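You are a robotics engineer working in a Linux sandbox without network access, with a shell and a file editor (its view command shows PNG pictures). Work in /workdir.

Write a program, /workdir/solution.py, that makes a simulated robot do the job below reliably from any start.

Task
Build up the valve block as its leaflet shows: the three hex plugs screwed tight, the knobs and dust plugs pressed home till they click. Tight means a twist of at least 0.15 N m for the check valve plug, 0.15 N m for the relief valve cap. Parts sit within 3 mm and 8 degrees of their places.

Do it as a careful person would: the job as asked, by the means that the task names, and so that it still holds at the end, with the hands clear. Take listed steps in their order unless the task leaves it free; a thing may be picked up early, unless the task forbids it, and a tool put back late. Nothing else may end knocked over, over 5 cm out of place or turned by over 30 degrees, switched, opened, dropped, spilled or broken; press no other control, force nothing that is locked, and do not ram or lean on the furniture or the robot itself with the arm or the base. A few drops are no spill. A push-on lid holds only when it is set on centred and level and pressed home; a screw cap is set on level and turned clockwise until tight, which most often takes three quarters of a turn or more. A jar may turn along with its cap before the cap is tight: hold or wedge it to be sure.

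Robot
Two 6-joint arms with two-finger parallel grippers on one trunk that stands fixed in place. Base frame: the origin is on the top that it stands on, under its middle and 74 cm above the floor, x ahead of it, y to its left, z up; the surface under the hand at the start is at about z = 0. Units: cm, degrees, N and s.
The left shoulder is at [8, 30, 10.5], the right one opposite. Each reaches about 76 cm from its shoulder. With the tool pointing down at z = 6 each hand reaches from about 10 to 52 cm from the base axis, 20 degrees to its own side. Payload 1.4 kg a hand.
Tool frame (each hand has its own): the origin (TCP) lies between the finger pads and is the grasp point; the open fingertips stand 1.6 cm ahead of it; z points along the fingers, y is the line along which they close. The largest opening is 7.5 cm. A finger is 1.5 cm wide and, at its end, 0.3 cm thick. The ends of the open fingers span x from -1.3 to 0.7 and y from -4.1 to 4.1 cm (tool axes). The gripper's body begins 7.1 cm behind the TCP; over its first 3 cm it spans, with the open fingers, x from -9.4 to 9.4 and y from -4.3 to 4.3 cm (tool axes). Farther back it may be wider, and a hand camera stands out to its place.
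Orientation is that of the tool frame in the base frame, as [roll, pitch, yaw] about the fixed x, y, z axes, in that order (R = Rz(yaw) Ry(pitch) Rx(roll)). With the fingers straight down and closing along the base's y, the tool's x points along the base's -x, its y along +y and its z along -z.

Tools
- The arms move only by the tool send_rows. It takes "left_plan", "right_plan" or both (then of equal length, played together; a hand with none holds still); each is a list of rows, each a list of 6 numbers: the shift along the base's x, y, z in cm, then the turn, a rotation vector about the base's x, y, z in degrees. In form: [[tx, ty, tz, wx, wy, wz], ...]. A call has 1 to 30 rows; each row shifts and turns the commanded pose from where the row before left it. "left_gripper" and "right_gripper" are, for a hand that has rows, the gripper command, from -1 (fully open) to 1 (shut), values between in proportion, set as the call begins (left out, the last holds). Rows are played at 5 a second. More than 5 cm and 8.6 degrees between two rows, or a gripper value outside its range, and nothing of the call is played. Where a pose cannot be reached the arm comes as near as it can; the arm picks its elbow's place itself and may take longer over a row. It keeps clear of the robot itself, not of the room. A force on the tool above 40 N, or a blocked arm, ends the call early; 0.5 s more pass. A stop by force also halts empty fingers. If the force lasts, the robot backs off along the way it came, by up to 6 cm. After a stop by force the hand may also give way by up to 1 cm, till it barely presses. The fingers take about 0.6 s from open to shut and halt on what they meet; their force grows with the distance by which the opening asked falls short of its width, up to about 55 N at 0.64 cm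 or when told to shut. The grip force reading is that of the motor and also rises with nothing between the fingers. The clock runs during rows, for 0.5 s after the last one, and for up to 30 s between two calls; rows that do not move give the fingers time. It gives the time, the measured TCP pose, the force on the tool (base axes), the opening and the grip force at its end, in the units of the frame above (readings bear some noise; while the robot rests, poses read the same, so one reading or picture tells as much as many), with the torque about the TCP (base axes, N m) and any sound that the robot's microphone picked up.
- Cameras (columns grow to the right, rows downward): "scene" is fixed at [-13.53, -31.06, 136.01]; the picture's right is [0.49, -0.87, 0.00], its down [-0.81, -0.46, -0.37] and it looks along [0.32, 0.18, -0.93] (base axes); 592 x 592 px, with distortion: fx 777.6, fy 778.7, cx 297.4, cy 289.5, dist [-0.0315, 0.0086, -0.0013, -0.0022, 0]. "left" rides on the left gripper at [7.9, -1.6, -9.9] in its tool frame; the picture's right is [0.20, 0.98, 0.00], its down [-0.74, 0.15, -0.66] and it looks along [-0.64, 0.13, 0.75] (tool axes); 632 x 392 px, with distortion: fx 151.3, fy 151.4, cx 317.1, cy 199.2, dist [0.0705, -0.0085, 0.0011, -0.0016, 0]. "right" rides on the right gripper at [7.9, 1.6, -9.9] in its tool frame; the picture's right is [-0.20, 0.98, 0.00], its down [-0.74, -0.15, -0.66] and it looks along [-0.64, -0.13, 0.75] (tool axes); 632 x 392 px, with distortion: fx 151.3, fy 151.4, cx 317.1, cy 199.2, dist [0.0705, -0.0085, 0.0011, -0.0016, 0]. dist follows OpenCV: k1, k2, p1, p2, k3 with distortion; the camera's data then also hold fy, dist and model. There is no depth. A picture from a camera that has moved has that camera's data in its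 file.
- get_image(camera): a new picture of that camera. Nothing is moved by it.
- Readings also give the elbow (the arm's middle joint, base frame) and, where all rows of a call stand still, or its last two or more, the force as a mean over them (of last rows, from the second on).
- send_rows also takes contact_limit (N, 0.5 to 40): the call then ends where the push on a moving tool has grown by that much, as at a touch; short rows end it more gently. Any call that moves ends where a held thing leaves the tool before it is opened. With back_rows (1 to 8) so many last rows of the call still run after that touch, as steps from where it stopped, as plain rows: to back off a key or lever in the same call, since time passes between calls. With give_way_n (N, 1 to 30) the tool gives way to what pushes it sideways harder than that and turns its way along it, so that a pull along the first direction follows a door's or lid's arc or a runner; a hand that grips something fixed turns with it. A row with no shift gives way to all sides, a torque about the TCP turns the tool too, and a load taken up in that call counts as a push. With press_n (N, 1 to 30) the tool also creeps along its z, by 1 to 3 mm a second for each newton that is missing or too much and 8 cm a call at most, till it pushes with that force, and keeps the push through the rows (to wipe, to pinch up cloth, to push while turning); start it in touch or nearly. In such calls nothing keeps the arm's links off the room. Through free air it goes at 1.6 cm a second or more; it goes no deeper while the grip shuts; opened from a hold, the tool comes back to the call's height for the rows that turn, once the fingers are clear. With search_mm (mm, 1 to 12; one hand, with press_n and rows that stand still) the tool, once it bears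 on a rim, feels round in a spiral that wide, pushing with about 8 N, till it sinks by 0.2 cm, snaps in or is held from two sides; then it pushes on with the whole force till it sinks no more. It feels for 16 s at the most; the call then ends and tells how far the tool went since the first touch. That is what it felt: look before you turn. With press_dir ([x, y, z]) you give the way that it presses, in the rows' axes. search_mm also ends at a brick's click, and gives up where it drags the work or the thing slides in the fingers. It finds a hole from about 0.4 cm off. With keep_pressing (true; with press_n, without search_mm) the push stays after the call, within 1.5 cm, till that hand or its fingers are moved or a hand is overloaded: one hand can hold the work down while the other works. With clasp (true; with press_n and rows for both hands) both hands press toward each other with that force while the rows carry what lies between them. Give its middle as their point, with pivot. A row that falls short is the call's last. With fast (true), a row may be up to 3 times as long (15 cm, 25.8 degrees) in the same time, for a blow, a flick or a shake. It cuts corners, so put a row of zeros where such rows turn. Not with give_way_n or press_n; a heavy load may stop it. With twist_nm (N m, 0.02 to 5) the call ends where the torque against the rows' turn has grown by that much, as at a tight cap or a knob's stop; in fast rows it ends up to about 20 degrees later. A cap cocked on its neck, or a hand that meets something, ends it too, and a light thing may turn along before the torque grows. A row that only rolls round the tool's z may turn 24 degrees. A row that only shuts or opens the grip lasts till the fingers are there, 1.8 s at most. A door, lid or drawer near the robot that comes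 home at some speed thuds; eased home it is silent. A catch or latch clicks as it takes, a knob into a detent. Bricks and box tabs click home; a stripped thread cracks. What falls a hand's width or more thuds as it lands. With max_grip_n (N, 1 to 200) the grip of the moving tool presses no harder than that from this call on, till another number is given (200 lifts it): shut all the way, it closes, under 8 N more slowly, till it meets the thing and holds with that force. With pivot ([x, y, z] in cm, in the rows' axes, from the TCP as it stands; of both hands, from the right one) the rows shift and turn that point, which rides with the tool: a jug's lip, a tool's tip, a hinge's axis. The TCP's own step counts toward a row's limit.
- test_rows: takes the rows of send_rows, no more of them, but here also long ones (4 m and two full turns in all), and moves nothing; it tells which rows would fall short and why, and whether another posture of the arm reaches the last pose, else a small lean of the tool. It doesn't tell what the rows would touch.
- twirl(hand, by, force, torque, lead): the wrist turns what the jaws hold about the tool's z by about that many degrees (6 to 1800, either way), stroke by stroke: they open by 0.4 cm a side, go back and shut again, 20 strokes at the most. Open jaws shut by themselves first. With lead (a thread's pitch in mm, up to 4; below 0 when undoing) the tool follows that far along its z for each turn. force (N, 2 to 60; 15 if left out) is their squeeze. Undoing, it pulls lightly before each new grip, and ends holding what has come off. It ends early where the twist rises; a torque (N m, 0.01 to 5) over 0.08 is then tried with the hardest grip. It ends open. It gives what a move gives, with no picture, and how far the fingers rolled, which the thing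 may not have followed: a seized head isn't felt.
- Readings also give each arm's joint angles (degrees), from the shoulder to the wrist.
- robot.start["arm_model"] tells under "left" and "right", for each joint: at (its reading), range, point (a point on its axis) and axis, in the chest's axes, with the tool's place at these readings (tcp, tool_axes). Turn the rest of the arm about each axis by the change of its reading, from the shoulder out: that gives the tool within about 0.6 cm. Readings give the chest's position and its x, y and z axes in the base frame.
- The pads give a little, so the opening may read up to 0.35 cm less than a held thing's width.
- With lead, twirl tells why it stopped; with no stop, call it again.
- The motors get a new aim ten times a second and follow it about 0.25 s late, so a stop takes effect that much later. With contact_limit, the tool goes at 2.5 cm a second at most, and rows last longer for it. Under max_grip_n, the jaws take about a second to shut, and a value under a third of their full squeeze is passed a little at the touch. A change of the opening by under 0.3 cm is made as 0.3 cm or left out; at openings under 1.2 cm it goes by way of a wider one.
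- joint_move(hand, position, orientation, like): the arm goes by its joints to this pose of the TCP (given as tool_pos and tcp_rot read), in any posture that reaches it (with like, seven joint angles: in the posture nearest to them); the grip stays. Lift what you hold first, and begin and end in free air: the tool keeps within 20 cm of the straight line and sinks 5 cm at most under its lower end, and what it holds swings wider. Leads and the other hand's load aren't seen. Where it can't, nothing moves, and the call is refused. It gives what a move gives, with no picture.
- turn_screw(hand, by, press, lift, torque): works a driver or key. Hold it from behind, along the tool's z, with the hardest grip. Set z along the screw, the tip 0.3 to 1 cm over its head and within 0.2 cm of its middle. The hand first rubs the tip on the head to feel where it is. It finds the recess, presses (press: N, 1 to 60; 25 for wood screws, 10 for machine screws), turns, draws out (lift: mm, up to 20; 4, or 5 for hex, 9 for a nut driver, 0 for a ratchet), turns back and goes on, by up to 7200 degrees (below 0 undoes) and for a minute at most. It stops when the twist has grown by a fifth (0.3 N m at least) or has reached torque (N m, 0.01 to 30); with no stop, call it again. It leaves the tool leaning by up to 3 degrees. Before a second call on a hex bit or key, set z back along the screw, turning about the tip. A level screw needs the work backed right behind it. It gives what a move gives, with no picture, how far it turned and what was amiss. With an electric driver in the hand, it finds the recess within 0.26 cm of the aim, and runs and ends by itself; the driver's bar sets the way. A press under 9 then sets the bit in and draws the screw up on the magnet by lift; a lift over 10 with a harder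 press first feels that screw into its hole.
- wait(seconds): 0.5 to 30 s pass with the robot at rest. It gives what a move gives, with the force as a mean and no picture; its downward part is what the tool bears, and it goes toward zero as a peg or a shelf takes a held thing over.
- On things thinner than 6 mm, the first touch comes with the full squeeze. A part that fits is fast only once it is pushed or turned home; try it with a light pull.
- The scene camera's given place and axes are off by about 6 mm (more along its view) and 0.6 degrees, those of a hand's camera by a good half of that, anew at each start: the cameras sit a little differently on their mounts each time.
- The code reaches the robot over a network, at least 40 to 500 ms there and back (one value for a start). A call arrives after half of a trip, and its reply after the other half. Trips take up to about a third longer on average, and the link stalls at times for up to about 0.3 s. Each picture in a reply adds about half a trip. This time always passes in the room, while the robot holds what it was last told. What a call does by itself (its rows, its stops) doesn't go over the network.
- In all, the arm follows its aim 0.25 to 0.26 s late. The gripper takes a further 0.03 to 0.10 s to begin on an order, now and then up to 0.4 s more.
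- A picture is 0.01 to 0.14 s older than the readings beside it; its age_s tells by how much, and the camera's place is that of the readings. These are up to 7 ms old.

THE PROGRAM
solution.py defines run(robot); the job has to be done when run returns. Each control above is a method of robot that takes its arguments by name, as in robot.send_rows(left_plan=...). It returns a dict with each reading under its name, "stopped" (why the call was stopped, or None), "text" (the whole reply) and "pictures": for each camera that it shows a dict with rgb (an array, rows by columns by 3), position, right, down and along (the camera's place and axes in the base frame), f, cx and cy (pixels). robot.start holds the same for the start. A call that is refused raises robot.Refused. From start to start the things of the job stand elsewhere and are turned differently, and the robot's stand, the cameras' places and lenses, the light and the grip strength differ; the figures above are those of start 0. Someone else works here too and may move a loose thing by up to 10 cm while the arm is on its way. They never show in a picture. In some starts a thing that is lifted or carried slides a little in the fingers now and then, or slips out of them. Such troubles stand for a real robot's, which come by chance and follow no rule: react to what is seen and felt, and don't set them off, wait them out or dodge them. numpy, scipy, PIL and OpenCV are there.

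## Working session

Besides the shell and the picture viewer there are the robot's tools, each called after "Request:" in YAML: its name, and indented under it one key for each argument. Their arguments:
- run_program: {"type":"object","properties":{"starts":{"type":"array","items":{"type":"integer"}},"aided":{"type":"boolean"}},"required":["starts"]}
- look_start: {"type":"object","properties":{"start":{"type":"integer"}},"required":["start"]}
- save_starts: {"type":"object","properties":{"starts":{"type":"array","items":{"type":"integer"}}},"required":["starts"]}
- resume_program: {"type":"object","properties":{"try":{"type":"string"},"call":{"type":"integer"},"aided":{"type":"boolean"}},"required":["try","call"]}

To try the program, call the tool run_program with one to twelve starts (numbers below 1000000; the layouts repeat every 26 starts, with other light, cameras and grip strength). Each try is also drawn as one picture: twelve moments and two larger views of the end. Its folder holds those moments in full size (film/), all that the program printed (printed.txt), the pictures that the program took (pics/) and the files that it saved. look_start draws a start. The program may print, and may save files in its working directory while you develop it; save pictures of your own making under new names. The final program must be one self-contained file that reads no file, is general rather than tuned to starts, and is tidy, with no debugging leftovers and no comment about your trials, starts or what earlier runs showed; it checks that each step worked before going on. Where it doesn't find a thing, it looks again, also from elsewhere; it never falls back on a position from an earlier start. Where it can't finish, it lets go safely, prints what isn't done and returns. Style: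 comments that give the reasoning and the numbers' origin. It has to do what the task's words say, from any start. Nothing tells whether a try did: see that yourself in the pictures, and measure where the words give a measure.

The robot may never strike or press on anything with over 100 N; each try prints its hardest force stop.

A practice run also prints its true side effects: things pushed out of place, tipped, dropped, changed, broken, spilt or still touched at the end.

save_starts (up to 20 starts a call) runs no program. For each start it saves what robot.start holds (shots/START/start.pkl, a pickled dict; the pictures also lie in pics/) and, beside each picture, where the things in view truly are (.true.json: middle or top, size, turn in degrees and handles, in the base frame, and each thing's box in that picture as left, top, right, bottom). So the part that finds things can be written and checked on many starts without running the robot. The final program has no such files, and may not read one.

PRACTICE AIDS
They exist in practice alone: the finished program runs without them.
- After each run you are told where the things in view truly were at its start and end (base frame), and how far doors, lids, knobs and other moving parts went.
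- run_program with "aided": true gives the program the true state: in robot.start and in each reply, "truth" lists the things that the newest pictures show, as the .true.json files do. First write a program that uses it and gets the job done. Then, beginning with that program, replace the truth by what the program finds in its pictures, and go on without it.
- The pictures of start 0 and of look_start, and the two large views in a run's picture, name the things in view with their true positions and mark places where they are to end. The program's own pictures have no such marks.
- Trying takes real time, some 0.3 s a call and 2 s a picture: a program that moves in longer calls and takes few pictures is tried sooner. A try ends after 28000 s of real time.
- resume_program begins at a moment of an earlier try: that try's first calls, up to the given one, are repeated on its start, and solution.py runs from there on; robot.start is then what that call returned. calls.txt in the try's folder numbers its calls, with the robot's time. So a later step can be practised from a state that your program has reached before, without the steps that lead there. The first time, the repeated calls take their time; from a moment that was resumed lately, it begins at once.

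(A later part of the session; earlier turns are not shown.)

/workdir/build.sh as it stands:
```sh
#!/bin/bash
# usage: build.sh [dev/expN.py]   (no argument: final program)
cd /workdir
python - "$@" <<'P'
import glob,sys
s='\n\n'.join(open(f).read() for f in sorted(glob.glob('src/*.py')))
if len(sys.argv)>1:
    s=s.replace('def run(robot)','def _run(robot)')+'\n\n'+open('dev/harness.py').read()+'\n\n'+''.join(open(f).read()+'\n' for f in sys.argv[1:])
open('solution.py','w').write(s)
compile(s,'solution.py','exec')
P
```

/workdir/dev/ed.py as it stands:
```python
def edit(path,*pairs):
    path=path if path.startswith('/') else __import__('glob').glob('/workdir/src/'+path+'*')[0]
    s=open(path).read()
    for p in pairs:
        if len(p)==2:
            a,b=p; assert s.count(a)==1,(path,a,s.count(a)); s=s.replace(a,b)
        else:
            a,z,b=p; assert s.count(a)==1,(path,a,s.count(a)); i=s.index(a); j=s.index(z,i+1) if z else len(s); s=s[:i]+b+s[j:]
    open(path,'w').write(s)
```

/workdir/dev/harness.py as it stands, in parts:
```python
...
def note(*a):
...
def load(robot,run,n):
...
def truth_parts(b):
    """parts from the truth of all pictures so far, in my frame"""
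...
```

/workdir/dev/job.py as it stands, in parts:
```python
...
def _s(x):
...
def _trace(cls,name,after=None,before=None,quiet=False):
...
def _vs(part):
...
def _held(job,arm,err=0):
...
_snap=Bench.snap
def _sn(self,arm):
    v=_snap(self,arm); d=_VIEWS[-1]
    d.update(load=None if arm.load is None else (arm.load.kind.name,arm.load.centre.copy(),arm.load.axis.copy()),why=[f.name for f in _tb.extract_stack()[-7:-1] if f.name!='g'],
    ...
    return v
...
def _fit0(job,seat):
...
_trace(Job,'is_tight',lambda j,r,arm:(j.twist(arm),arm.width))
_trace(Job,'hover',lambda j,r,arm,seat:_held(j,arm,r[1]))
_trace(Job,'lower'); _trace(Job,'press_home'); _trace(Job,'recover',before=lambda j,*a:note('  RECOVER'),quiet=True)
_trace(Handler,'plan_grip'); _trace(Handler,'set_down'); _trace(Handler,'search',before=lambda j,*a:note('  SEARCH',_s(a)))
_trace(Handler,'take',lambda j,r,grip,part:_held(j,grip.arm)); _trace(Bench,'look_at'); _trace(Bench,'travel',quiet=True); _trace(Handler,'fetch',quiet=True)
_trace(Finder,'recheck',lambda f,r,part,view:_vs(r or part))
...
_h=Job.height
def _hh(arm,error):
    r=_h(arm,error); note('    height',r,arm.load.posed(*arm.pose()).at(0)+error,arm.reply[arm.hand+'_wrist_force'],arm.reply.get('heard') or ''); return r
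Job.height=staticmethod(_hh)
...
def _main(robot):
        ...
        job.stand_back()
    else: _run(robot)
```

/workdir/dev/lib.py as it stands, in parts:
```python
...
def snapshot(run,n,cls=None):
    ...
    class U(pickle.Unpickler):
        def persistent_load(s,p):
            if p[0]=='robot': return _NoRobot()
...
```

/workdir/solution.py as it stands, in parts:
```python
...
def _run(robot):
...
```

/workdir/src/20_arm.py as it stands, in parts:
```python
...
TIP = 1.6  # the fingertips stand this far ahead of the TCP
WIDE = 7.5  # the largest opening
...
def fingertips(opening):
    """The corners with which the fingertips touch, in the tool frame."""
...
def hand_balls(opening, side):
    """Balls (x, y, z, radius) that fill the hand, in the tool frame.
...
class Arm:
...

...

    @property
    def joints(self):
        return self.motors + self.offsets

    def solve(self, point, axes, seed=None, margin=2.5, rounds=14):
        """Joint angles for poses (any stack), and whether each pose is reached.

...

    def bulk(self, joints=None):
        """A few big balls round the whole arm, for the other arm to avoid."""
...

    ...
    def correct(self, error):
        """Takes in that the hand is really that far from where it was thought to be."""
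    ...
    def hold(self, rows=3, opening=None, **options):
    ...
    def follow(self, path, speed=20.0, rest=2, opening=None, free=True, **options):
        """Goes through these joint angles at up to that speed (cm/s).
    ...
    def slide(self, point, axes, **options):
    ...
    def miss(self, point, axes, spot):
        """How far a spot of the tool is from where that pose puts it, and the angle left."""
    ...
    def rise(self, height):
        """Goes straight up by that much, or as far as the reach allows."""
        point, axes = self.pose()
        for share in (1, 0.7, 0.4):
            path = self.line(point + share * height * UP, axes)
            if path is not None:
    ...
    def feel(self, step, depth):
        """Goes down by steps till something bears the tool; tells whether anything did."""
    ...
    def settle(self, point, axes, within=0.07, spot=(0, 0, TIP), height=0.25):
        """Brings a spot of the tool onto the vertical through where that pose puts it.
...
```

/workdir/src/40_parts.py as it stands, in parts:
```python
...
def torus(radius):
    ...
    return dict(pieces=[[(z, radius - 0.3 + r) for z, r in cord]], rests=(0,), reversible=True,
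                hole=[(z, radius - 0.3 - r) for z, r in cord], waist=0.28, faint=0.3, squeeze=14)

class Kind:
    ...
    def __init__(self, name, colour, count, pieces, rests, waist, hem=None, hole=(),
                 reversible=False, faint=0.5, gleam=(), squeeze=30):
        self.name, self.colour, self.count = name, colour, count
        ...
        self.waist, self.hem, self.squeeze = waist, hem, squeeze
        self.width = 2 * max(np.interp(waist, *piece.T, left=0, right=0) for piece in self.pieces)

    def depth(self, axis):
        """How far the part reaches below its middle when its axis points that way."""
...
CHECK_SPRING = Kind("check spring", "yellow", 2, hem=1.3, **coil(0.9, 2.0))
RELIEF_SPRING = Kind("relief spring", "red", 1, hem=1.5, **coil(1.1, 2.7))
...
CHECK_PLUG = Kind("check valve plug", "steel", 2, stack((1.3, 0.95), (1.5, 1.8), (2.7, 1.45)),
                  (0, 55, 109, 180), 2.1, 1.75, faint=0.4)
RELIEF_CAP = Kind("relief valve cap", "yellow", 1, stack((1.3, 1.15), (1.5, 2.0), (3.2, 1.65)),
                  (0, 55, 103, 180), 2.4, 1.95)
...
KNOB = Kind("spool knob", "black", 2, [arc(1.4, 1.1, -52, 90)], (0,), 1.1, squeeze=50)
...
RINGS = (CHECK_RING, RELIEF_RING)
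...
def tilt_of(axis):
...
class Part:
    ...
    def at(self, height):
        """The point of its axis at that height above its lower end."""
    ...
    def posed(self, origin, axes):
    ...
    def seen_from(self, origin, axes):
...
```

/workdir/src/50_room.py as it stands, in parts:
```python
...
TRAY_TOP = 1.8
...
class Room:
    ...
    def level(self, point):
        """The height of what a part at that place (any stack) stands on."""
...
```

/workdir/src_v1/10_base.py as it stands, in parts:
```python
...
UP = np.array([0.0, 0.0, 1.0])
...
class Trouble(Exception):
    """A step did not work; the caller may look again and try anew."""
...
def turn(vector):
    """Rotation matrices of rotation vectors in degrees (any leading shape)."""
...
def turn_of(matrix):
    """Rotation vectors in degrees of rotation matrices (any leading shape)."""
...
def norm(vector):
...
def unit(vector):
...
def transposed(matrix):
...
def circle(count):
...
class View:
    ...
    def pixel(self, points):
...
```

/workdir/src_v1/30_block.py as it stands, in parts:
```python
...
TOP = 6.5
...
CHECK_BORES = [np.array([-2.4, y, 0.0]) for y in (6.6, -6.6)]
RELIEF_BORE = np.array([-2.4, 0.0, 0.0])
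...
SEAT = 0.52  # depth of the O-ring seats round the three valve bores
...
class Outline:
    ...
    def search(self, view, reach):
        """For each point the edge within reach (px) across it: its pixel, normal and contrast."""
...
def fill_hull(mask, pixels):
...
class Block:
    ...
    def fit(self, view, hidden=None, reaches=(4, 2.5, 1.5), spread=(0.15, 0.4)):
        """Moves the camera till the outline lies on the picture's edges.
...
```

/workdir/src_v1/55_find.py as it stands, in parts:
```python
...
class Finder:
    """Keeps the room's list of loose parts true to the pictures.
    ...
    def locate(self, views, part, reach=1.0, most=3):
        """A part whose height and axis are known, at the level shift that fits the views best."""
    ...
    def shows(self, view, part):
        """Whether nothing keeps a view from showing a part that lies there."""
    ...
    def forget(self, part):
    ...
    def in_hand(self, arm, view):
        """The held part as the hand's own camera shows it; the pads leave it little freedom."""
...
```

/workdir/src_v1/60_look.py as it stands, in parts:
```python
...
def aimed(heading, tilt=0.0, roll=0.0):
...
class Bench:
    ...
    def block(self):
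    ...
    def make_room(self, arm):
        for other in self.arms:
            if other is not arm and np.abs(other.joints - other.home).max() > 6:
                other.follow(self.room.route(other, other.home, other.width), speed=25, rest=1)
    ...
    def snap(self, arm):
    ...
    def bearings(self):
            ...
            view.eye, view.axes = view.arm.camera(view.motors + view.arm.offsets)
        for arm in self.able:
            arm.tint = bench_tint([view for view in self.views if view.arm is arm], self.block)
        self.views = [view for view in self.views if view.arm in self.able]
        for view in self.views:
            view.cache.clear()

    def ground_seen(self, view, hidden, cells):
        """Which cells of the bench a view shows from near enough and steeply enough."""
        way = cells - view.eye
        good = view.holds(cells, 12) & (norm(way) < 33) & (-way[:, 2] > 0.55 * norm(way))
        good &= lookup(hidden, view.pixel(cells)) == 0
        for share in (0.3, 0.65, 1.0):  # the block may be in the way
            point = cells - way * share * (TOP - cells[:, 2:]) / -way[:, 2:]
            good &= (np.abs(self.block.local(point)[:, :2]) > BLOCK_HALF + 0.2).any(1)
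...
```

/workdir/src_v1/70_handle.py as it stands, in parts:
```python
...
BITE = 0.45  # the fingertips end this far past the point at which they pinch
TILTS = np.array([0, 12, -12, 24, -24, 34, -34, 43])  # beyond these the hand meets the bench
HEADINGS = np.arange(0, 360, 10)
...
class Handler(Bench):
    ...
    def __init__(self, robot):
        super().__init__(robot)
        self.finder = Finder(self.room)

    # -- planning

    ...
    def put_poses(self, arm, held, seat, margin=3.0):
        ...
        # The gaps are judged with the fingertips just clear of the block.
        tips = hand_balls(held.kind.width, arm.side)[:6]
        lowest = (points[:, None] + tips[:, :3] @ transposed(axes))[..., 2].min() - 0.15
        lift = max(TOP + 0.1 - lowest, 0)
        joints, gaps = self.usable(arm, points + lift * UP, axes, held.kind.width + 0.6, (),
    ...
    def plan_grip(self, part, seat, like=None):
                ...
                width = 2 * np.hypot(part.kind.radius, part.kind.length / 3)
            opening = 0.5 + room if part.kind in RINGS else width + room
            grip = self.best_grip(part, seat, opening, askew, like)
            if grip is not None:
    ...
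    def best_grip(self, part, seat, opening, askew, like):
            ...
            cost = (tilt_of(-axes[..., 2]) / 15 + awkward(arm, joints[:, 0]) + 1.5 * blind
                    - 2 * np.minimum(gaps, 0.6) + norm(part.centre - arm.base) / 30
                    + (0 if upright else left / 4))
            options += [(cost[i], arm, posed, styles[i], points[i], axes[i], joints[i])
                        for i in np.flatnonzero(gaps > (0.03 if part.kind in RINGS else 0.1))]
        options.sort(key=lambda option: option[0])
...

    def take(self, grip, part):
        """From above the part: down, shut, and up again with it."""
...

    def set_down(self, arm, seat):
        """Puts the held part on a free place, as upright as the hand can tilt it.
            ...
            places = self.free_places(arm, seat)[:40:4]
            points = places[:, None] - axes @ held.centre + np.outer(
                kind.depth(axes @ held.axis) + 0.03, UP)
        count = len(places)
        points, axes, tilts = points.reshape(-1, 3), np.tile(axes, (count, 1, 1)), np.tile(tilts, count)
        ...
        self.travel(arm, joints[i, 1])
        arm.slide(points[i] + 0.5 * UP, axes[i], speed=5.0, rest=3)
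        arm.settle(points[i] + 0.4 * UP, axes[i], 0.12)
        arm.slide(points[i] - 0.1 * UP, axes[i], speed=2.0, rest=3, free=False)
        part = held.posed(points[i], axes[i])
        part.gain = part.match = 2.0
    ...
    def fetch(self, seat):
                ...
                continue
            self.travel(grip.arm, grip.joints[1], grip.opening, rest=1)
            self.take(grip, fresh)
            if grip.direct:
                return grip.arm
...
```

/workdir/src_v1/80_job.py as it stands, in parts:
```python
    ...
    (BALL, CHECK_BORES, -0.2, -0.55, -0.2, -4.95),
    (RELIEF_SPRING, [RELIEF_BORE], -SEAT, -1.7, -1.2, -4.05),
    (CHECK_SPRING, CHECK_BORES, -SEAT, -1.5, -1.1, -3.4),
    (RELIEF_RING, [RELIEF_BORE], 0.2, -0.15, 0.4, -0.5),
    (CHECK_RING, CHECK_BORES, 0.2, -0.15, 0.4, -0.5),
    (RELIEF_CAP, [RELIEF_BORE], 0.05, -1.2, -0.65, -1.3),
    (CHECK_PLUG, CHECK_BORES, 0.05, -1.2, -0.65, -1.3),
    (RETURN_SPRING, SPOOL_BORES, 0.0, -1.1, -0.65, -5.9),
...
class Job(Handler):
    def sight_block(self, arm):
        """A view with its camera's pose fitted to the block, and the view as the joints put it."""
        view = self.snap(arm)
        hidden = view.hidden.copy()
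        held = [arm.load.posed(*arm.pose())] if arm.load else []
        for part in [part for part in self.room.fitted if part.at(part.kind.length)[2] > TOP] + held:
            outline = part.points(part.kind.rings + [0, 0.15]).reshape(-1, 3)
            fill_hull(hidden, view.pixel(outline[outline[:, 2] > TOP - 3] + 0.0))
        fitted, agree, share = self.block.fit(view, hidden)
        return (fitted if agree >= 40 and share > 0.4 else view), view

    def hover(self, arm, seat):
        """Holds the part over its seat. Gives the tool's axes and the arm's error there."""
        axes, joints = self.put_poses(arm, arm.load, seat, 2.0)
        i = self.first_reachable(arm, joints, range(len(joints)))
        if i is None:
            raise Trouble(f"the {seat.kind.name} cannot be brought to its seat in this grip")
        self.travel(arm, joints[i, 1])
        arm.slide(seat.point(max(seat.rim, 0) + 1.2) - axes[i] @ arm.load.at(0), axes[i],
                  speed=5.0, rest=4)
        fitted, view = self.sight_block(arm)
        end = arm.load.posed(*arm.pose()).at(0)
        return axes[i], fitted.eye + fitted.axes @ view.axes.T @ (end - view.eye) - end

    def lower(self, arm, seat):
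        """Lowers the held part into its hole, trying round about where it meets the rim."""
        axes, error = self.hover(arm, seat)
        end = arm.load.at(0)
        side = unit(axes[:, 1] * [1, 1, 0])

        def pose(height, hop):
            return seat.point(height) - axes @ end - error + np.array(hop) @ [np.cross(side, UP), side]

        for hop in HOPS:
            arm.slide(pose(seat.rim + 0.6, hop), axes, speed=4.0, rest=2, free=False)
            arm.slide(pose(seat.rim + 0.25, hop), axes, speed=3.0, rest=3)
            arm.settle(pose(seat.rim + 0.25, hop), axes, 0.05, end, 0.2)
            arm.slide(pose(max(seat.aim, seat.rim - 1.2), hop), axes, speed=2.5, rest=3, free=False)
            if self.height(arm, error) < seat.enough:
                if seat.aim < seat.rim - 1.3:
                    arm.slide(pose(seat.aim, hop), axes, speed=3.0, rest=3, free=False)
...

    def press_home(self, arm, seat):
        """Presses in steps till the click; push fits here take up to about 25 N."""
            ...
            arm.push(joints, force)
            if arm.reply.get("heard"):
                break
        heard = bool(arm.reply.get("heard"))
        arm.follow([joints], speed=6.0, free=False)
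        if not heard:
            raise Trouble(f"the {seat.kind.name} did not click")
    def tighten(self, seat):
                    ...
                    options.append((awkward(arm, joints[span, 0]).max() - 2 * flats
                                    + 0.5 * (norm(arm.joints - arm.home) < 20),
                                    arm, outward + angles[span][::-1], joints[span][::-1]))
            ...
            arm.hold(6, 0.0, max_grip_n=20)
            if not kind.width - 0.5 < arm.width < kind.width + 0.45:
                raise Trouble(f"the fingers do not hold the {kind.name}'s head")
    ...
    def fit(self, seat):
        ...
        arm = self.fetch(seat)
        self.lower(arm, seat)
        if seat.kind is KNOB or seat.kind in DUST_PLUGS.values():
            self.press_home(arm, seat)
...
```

```bash
cd /workdir/dev && python - <<'E'
from ed import edit
edit('40',
('''waist=0.28, faint=0.3, squeeze=14)''','''waist=0.28, width=0.5, faint=0.3,
                squeeze=14)'''),
('''gleam=(), squeeze=30):''','''gleam=(), squeeze=30, width=None):'''),
('''        self.width = 2 * max(np.interp(waist, *piece.T, left=0, right=0) for piece in self.pieces)''',
'''        self.width = width or 2 * max(np.interp(waist, *piece.T, left=0, right=0)
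                                      for piece in self.pieces)'''))
edit('20',
('''        """Goes straight up by that much, or as far as the reach allows."""
        point, axes = self.pose()
''','''        """Goes up by that much along the fingers' faces, or as far as the reach allows."""
        point, axes = self.pose()
        way = unit(UP - axes[2, 1] * axes[:, 1])
'''),
('point + share * height * UP, axes)','point + share * height * way, axes)'),
('''    def bulk(self''','''    @property
    def folded(self):
        return np.abs(self.joints - self.home).max() < 6

    def bulk(self'''))
edit('60',('other is not arm and np.abs(other.joints - other.home).max() > 6','other is not arm and not other.folded'))
edit('70',
('''        self.finder = Finder(self.room)
''','''        self.finder = Finder(self.room)
        self.failures = []  # the grips that did not work
'''),
('''        tips = hand_balls(held.kind.width, arm.side)[:6]
''','''        lift = max''','''        lowest = (points[:, None] + fingertips(held.kind.width) @ transposed(axes))[..., 2].min()
'''),
('lift = max(TOP + 0.1 - lowest, 0)','lift = max(TOP + 0.2 - lowest, 0)'),
('''            opening = 0.5 + room if part.kind in RINGS else width + room
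            grip = self.best_grip(part, seat, opening, askew, like)''','''            grip = self.best_grip(part, seat, width + room, askew, like)'''),
('''- 2 * np.minimum(gaps, 0.6) + norm''','''- 2 * np.minimum(gaps, 0.6) + norm'''),
('''            options += [(cost[i]''','''            for failed in self.failures:
                cost += 2.0 * ((norm(points - failed.point) < 1.5)
                               & (norm(turn_of(axes @ failed.axes.T)) < 25))
            # Where the bench itself is the nearest thing, the gap to the others is what counts.
            cost -= 1.5 * np.minimum(self.usable(arm, points + 0.6 * UP, axes, opening, [part])[1], 1)
            options += [(cost[i]'''),
('(0.03 if part.kind in RINGS else 0.1)','(0.01 if part.kind in RINGS else 0.1)'),
('''    def take(self, grip, part):''','''    def set_down(''','''    def touch(self, grip):
        """Feels for the bench or the tray near a grip. Gives how much higher the hand really is.

        Away from the block the arm's height is off by up to 1 cm. The fingers go down on either
        side of the part if there is room, or else on a free spot near it.
        """
        arm, opening, options = grip.arm, grip.opening + 0.8, []
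        shifts = np.vstack([np.zeros(3)] + [radius * circle(12) for radius in (3.5, 5, 7, 10)])
        lean = np.degrees(np.cross(grip.axes[:, 2], -UP))
        for share in (0, 0.5):
            axes = turn(share * lean) @ grip.axes
            tips = fingertips(opening) @ axes.T
            points = grip.point + TIP * (grip.axes - axes)[:, 2] + shifts
            levels = self.room.level(points[:, None, None] + tips[:, None] + 0.8 * circle(6))
            floors = levels.max((1, 2))
            points[:, 2] = floors + 0.7 - tips[:, 2].min()
            joints, gaps = self.usable(arm, points, np.tile(axes, (len(points), 1, 1)), opening)
            good = (gaps > 0.5) & (levels.min((1, 2)) == floors) & np.isin(floors, (0, TRAY_TOP))
            options += [(norm(shifts[i]) + 6 * share, floors[i], joints[i])
                        for i in np.flatnonzero(good)]
        options.sort(key=lambda option: option[0])
        i = self.first_reachable(arm, np.array([option[2] for option in options]),
                                 range(len(options)))
        if i is None:
            return 0.0
        detour, floor, joints = options[i]
        if detour:
            self.travel(arm, joints[1], opening, rest=1)
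        arm.slide(*arm.pose(joints[0]), speed=6.0, opening=opening, free=False)
        felt = arm.feel(0.5, 2.3)
        point, axes = arm.pose()
        error = floor - GIVE - (point + fingertips(arm.width) @ axes.T)[:, 2].min()
        if not felt or abs(error) > 1.3:
            raise Trouble("the fingers did not find the bench")
        arm.correct(error * UP)
        if detour:
            arm.rise(3.0)
            self.travel(arm, grip.joints[1], grip.opening, rest=1)
        return error

    def take(self, grip, part, view):
        """From above the part that a view has shown: down, shut, and up again with it."""
        arm, kind, planned = grip.arm, part.kind, part.centre
        ring = kind in RINGS
        if part.foot < TOP - 1.5:
            ray = part.centre - view.eye  # seen from higher up, a part lies farther off
            part.centre = part.centre - self.touch(grip) * (view.arm is arm) * ray * [1, 1, 0] / ray[2]
        arm.slide(grip.point + part.centre - planned + 1.4 * UP, grip.axes, speed=6.0, rest=3,
                  opening=grip.opening)
        view = self.snap(arm)
        if self.finder.shows(view, part):
            seen = self.finder.locate([view], part, 0.8)
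            if seen.match < 0.1:
                raise Trouble(f"the {kind.name} is no longer there")
            part.centre = seen.centre
        point = grip.point + part.centre - planned
        stop = point + 0.5 * ring * UP  # the last bit presses on the O-ring's peg
        if arm.slide(stop, grip.axes, speed=4.0, rest=3):
            arm.settle(stop, grip.axes, 0.08, height=0.13)
        if norm(arm.miss(stop, grip.axes, TIP * UP)[0]) > 0.45:
            raise Trouble(f"something keeps the fingers from the {kind.name}")
        if ring:
            arm.slide(point, grip.axes, speed=2.0, rest=3, free=False)
        held = part.seen_from(*arm.pose())
        arm.hold(7, 0.0, max_grip_n=kind.squeeze)
        # The pads give by about 0.1 cm; a hexagon may be held by its corners.
        least, most = (0.25, 0.85) if ring else (kind.width - 0.4, 1.1 * kind.width + 0.1)
        if part.axis[2] < 0.99:
            least, most = 0.6 * kind.width, grip.opening - 0.2
        if not least < arm.width < most:
            found = arm.width
            arm.hold(4, grip.opening, max_grip_n=200)
            raise Trouble(f"the fingers shut to {found} cm, which is no {kind.name}")
        if not ring:  # the pads have pushed it to the middle, and square to them
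            held.centre[1], held.axis = 0, unit(held.axis * [1, 0, 1])
        elif part.perched:
            self.room.pegs.append((part.centre - 0.5 * UP, UP, 1.3, 0.9))
        arm.load, arm.held_width = held, arm.width
        self.finder.forget(part)
        arm.slide(point + 2.3 * UP, grip.axes, speed=5.0, rest=3, free=False)
        arm.load = self.finder.in_hand(arm, self.snap(arm))
        arm.correct(-arm.local)

    def release(self, arm, opening=None, rise=2.5):
        arm.load = None
        arm.hold(4, opening or arm.width + 0.7, max_grip_n=200)
        arm.rise(rise)
        arm.correct(-arm.local)

'''),
('''            points = places[:, None] - axes @ held.centre + np.outer(
''','''        count = len(places)''','''            drop = np.maximum(kind.depth(axes @ held.axis) - (axes @ held.centre)[:, 2],
                              -(fingertips(arm.width + 0.7) @ transposed(axes))[..., 2].min(1))
            points = places[:, None] - (axes @ held.centre) * [1, 1, 0] + np.outer(drop + 0.03, UP)
'''),
('''        arm.slide(points[i] + 0.5 * UP, axes[i], speed=5.0, rest=3)
''','''        part = held.posed''','''        arm.slide(points[i] + 0.6 * UP, axes[i], speed=5.0, rest=3)
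        if cupped:
            arm.settle(points[i] + 0.6 * UP, axes[i], 0.12)
        arm.feel(0.35, 2.0)
        arm.follow([arm.joints], free=False)  # takes the weight off it
'''),
('''            self.travel(grip.arm, grip.joints[1], grip.opening, rest=1)
            self.take(grip, fresh)
''','''            if np.abs(grip.joints[1] - grip.arm.joints).max() > 4:
                self.travel(grip.arm, grip.joints[1], grip.opening, rest=1)
            self.failures.append(grip)
            self.take(grip, fresh, view)
            self.failures.pop()
'''),
('''TILTS = np''','''GIVE = 0.15  # by this much a light touch reads too deep
TILTS = np'''),
)
edit('80',
('''    def sight_block(self, arm):''','''    def press_home(''','''    def sight_block(self, arm):
        """A view with its camera's pose fitted to the block, and the view as the joints put it."""
        view = self.snap(arm)
        hidden = view.hidden.copy()
        tall = [part for part in self.room.fitted if part.at(part.kind.length)[2] > TOP + 0.3]
        for part in tall + ([arm.load.posed(*arm.pose())] if arm.load else []):
            outline = part.points(part.kind.rings + [0, 0.15]).reshape(-1, 3)
            fill_hull(hidden, view.pixel(np.maximum(outline, [-99, -99, TOP])))
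        fitted, agree, share = self.block.fit(view, hidden)
        return (fitted if agree >= 40 and share > 0.4 else view), view

    def align(self, arm, point):
        """Corrects the arm by a look at the block, for that point near the hand."""
        fitted, view = self.sight_block(arm)
        arm.correct(fitted.eye + fitted.axes @ view.axes.T @ (point - view.eye) - point)
        return fitted

    def hover(self, arm, seat):
        """Holds the part over its seat; gives the tool's axes."""
        axes, joints = self.put_poses(arm, arm.load, seat, 2.0)
        i = self.first_reachable(arm, joints, range(len(joints)))
        if i is None:
            raise Trouble(f"the {seat.kind.name} cannot be brought to its seat in this grip")
        self.travel(arm, joints[i, 1], rest=1)
        arm.slide(seat.point(max(seat.rim, 0) + 1.2) - axes[i] @ arm.load.at(0), axes[i],
                  speed=5.0, rest=4)
        self.align(arm, arm.load.posed(*arm.pose()).at(0))
        return axes[i]

    def lower(self, arm, seat):
        """Lowers the held part into its hole, trying round about where it meets the rim."""
        axes, end = self.hover(arm, seat), arm.load.at(0)
        side = unit(axes[:, 1] * [1, 1, 0])

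        def pose(height, hop):
            return seat.point(height) - axes @ end + np.array(hop) @ [np.cross(side, UP), side]

        for hop in HOPS:
            arm.slide(pose(seat.rim + 0.6, hop), axes, speed=4.0, rest=2, free=False)
            arm.slide(pose(seat.rim + 0.25, hop), axes, speed=3.0, rest=3)
            arm.settle(pose(seat.rim + 0.25, hop), axes, 0.05, end, 0.2)
            arm.slide(pose(max(seat.aim, seat.rim - 1.2), hop), axes, speed=2.5, rest=3, free=False)
            # What is to drop down its bore must hang free, or it has only slid in the fingers.
            if self.height(arm) < seat.enough and (arm.force[2] < 4.5 or seat.rest > seat.aim - 0.4):
                if seat.aim < seat.rim - 1.3:
                    arm.slide(pose(seat.aim, hop), axes, speed=3.0, rest=3, free=False)
                return
        raise Trouble(f"the {seat.kind.name} does not go in")

    @staticmethod
    def height(arm):
        return arm.load.posed(*arm.pose()).at(0)[2] - TOP

    def over(self, point, headings, opening):
        """The arm and the heading, of these, with which the fingers reach a point on the block."""
        options = []
        for arm in self.able:
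            joints, gaps = self.usable(arm, np.tile(point + 0.2 * UP, (len(headings), 1)),
                                       aimed(headings), opening, self.room.fitted, 2.3)
            costs = awkward(arm, joints[:, 0]) + np.arange(len(headings)) / 8 + 0.7 * arm.folded
            i = self.first_reachable(arm, joints, [i for i in costs.argsort() if gaps[i] > 0])
            if i is not None:
                options.append((costs[i], arm, headings[i], joints[i, 1]))
        if not options:
            raise Trouble("no hand reaches that place on the block")
        _, arm, heading, joints = min(options, key=lambda option: option[0])
        self.travel(arm, joints, opening)
        return arm, aimed(heading)

    def centre_ring(self, arm, seat):
        """Sees that an O-ring lies flat in its seat; one that rides on the rim is wiped in.

        The fingers shut just over the block's top, along the line on which the ring is off,
        till they are as far apart as it is wide. It drops in as it gets to the middle.
        """
        home, width = seat.part(), 2 * seat.kind.radius
        for _ in range(7):
            view = self.sight_block(arm)[0]
            ring = self.finder.locate([view], home, 1.3)
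            ring = ring and self.finder.locate([view], ring, 1.0)
            if ring is None or ring.match < 0.3:
                break
            off = ring.centre - home.centre
            if norm(off) < 0.21:  # seated ones measure up to 0.15 cm off, cocked ones over 0.4
                return
            heading = np.degrees(np.arctan2(off[1], off[0])) + np.array(
                [side + swing for swing in (0, 15, -15, 30, -30) for side in (90, -90)])
            point = seat.point(TIP + 0.15 + 0.05)
            arm, axes = self.over(point, heading, min(width + 2 * norm(off) + 0.9, WIDE))
            self.align(arm, point)
            arm.slide(point + 0.4 * UP, axes, speed=5.0, rest=3)
            arm.settle(point, axes, 0.06, height=0.1)
            arm.hold(5, width - 0.1, max_grip_n=14)
            self.release(arm, width + 0.6)
        raise Trouble(f"the {seat.kind.name} is not in its seat")

'''),
('''            if arm.reply.get("heard"):
''','''        arm.follow([joints]''','''            if "snap" in arm.heard:
                break
'''),
('        if not heard:','        if "snap" not in arm.heard:'),
('0.5 * (norm(arm.joints - arm.home) < 20)','0.5 * arm.folded'),
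('''        fitted, view = self.sight_block(arm)
        point = point - (fitted.eye + fitted.axes @ view.axes.T @ (point - view.eye) - point)
''','''        self.align(arm, point)
'''),
('''            if not kind.width - 0.5 < arm.width < kind.width + 0.45:''','''            if arm.reply["stopped"] or not kind.width - 0.5 < arm.width < kind.width + 0.3:'''),
('''        self.lower(arm, seat)
''','''        arm.heard = ""
        self.lower(arm, seat)
'''),
('''        self.sight_block(arm)
        self.room.fitted.append''','''        if seat.kind in RINGS:
            self.centre_ring(arm, seat)
        else:
            self.sight_block(arm)
        self.room.fitted.append'''),
('''        for arm in self.able:
            if arm.load is not None and isinstance''','''    def persist''','''        for arm in self.able:
            if arm.load is not None and isinstance(trouble, Dropped):
                place = arm.load.posed(*arm.pose()).centre
                self.release(arm, 3.0, 1.5)
                self.search(seat.kind, place)
            elif arm.load is not None:
                arm.rise(2.5)
                arm.correct(-arm.local)
                self.set_down(arm, seat)
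            elif not arm.folded:
                self.release(arm, arm.width + 0.5)

'''),
('(CHECK_PLUG, CHECK_BORES, 0.05, -1.2, -0.65','(CHECK_PLUG, CHECK_BORES, 0.05, -1.2, -0.55'),
('(RELIEF_CAP, [RELIEF_BORE], 0.05, -1.2, -0.65','(RELIEF_CAP, [RELIEF_BORE], 0.05, -1.2, -0.55'),
('(CHECK_SPRING, CHECK_BORES, -SEAT, -1.5, -1.1','(CHECK_SPRING, CHECK_BORES, -SEAT, -1.45, -1.05'),
('(RELIEF_SPRING, [RELIEF_BORE], -SEAT, -1.7, -1.2','(RELIEF_SPRING, [RELIEF_BORE], -SEAT, -1.6, -1.1'),
('[RELIEF_BORE], 0.2, -0.15, 0.4','[RELIEF_BORE], 0.2, 0.05, 0.7'),('CHECK_BORES, 0.2, -0.15, 0.4','CHECK_BORES, 0.2, 0.05, 0.7'),
)
edit('/workdir/dev/job.py',
("_trace(Job,'hover',lambda j,r,arm,seat:_held(j,arm,r[1]))","""def _again(j,arm):
    v=_LASTV[0]; p=_inh(j.finder,arm,v); return f" again {np.round(p.centre-arm.load.centre,2)} m{p.match:.2f} local {np.round(arm.local,2)}"
_inh=Finder.in_hand; _LASTV=[0]
_trace(Job,'hover',lambda j,r,arm,seat:_held(j,arm)+_again(j,arm))
_trace(Handler,'touch'); _trace(Job,'over'); _trace(Job,'centre_ring')
_loc=Finder.locate
def _lo(f,views,part,*a):
    r=_loc(f,views,part,*a)
    if _tb.extract_stack()[-2].name in('take','centre_ring'): note('    look',_s(r),'shift',r and r.centre-part.centre,_vs(r))
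    return r
Finder.locate=_lo"""),
("v=_snap(self,arm); d=","v=_snap(self,arm); _LASTV[0]=v; d="),
("lambda j,r,grip,part:_held","lambda j,r,grip,*a:_held"),
("def _hh(arm,error):\n    r=_h(arm,error); note('    height',r,arm.load.posed(*arm.pose()).at(0)+error,","def _hh(arm):\n    r=_h(arm); note('    height',r,arm.load.posed(*arm.pose()).at(0),"),
("    else: _run(robot)","    elif 'MODE' in globals(): MODE(robot)\n    else: _run(robot)"))
E
cat > stand.py <<'E'
def MODE(robot):
    job=Job(robot); job.prepare(); T,off=truth_parts(job)
    odd=[t for t in T if 8<t['tilt'] and 'ball' not in t['name'] and not('spring' in t['name'] and t['tilt']>172) and t['centre'][1]<job.block.origin[1]+43]
    note('NOTE odd',[(t['name'],t['centre'],t['tilt']) for t in odd])
    for k in [p for p in job.room.parts if p.kind is KNOB]:
        vs=[]
        for _ in range(2): vs.append(job.look_at(k,vs))
    todo=[p for p in job.room.parts if p.axis[2]<0.99 or (p.kind is not KNOB and any(norm(p.centre-t['centre'])<1.2 for t in odd))]
    todo+=[p for p in job.room.parts if min(norm(p.centre-a.base) for a in job.arms)<12 and p not in todo]
    for p in todo:
        seats=[s for s in job.seats if s.kind is p.kind]; mates=[q for q in job.room.parts if q.kind is p.kind]
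        seat=seats[0] if p.centre[1]>=max(q.centre[1] for q in mates) else seats[-1]
        def step(seat):
            _fit0(job,seat); arm=job.fetch(seat); job.hover(arm,seat); arm.rise(2); arm.correct(-arm.local); job.set_down(arm,seat); job.snap(arm)
        try: job.persist(step,seat)
        except Trouble as e: print('failed',seat.kind.name,e)
    job.stand_back()
E
cd .. && ./build.sh dev/job.py dev/stand.py && cd dev && OMP_NUM_THREADS=1 python - <<'E'
from lib import *
import time
job,_=snapshot('028_start118',64); job.failures=[]; job.room.pegs=[]
for a in job.arms: a.local=np.zeros(3)
for seat in job.seats:
    part=max([p for p in job.room.parts if p.kind is seat.kind],key=lambda p:p.centre[1]*seat.bore[1]); t=time.time()
    g=job.plan_grip(part,seat); print(seat.kind.name[:12],g.arm.hand[0],int(tilt_of(-g.axes[:,2])),g.direct,round(time.time()-t,1),end='; ')
E
```

```text
relief poppe l 12 True 0.4; steel ball l 0 True 0.4; steel ball l 0 True 0.6; relief sprin l 0 True 0.2; check spring l 0 True 0.4; check spring r 0 True 0.5; relief valve r 25 True 0.2; check valve  l 24 True 0.3; check valve  r 24 True 0.3; relief valve l 0 True 0.4; check valve  l 0 True 0.2; check valve  r 0 True 0.3; return sprin l 0 True 0.4; return sprin r 0 True 0.3; valve spool l 0 True 0.3; valve spool r 12 True 0.2; spool knob r 12 True 0.3; spool knob r 12 True 0.3; red dust plu l 0 True 0.4; blue dust pl r 34 True 0.2; 
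```

```bash
cd /workdir && ls && wc -l src/* dev/job.py dev/stand.py && cat build.sh && cat dev/stand.py
```

```text
build.sh
dev
pics
res.sh
runs
shots
solution.py
src
src_v1
start0
tools_truth.py
v
   121 src/10_base.py
   383 src/20_arm.py
   299 src/30_block.py
   307 src/40_parts.py
   179 src/50_room.py
   315 src/55_find.py
   206 src/60_look.py
   356 src/70_handle.py
   283 src/80_job.py
    92 dev/job.py
    17 dev/stand.py
  2558 total
#!/bin/bash
# usage: build.sh [dev/expN.py]   (no argument: final program)
cd /workdir
python - "$@" <<'P'
import glob,sys
s='\n\n'.join(open(f).read() for f in sorted(glob.glob('src/*.py')))
if len(sys.argv)>1:
    s=s.replace('def run(robot)','def _run(robot)')+'\n\n'+open('dev/harness.py').read()+'\n\n'+''.join(open(f).read()+'\n' for f in sys.argv[1:])
open('solution.py','w').write(s)
compile(s,'solution.py','exec')
P
def MODE(robot):
    job=Job(robot); job.prepare(); T,off=truth_parts(job)
    odd=[t for t in T if 8<t['tilt'] and 'ball' not in t['name'] and not('spring' in t['name'] and t['tilt']>172) and t['centre'][1]<job.block.origin[1]+43]
    note('NOTE odd',[(t['name'],t['centre'],t['tilt']) for t in odd])
    for k in [p for p in job.room.parts if p.kind is KNOB]:
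        vs=[]
        for _ in range(2): vs.append(job.look_at(k,vs))
    todo=[p for p in job.room.parts if p.axis[2]<0.99 or (p.kind is not KNOB and any(norm(p.centre-t['centre'])<1.2 for t in odd))]
    todo+=[p for p in job.room.parts if min(norm(p.centre-a.base) for a in job.arms)<12 and p not in todo]
    for p in todo:
        seats=[s for s in job.seats if s.kind is p.kind]; mates=[q for q in job.room.parts if q.kind is p.kind]
        seat=seats[0] if p.centre[1]>=max(q.centre[1] for q in mates) else seats[-1]
        def step(seat):
            _fit0(job,seat); arm=job.fetch(seat); job.hover(arm,seat); arm.rise(2); arm.correct(-arm.local); job.set_down(arm,seat); job.snap(arm)
        try: job.persist(step,seat)
        except Trouble as e: print('failed',seat.kind.name,e)
    job.stand_back()
```

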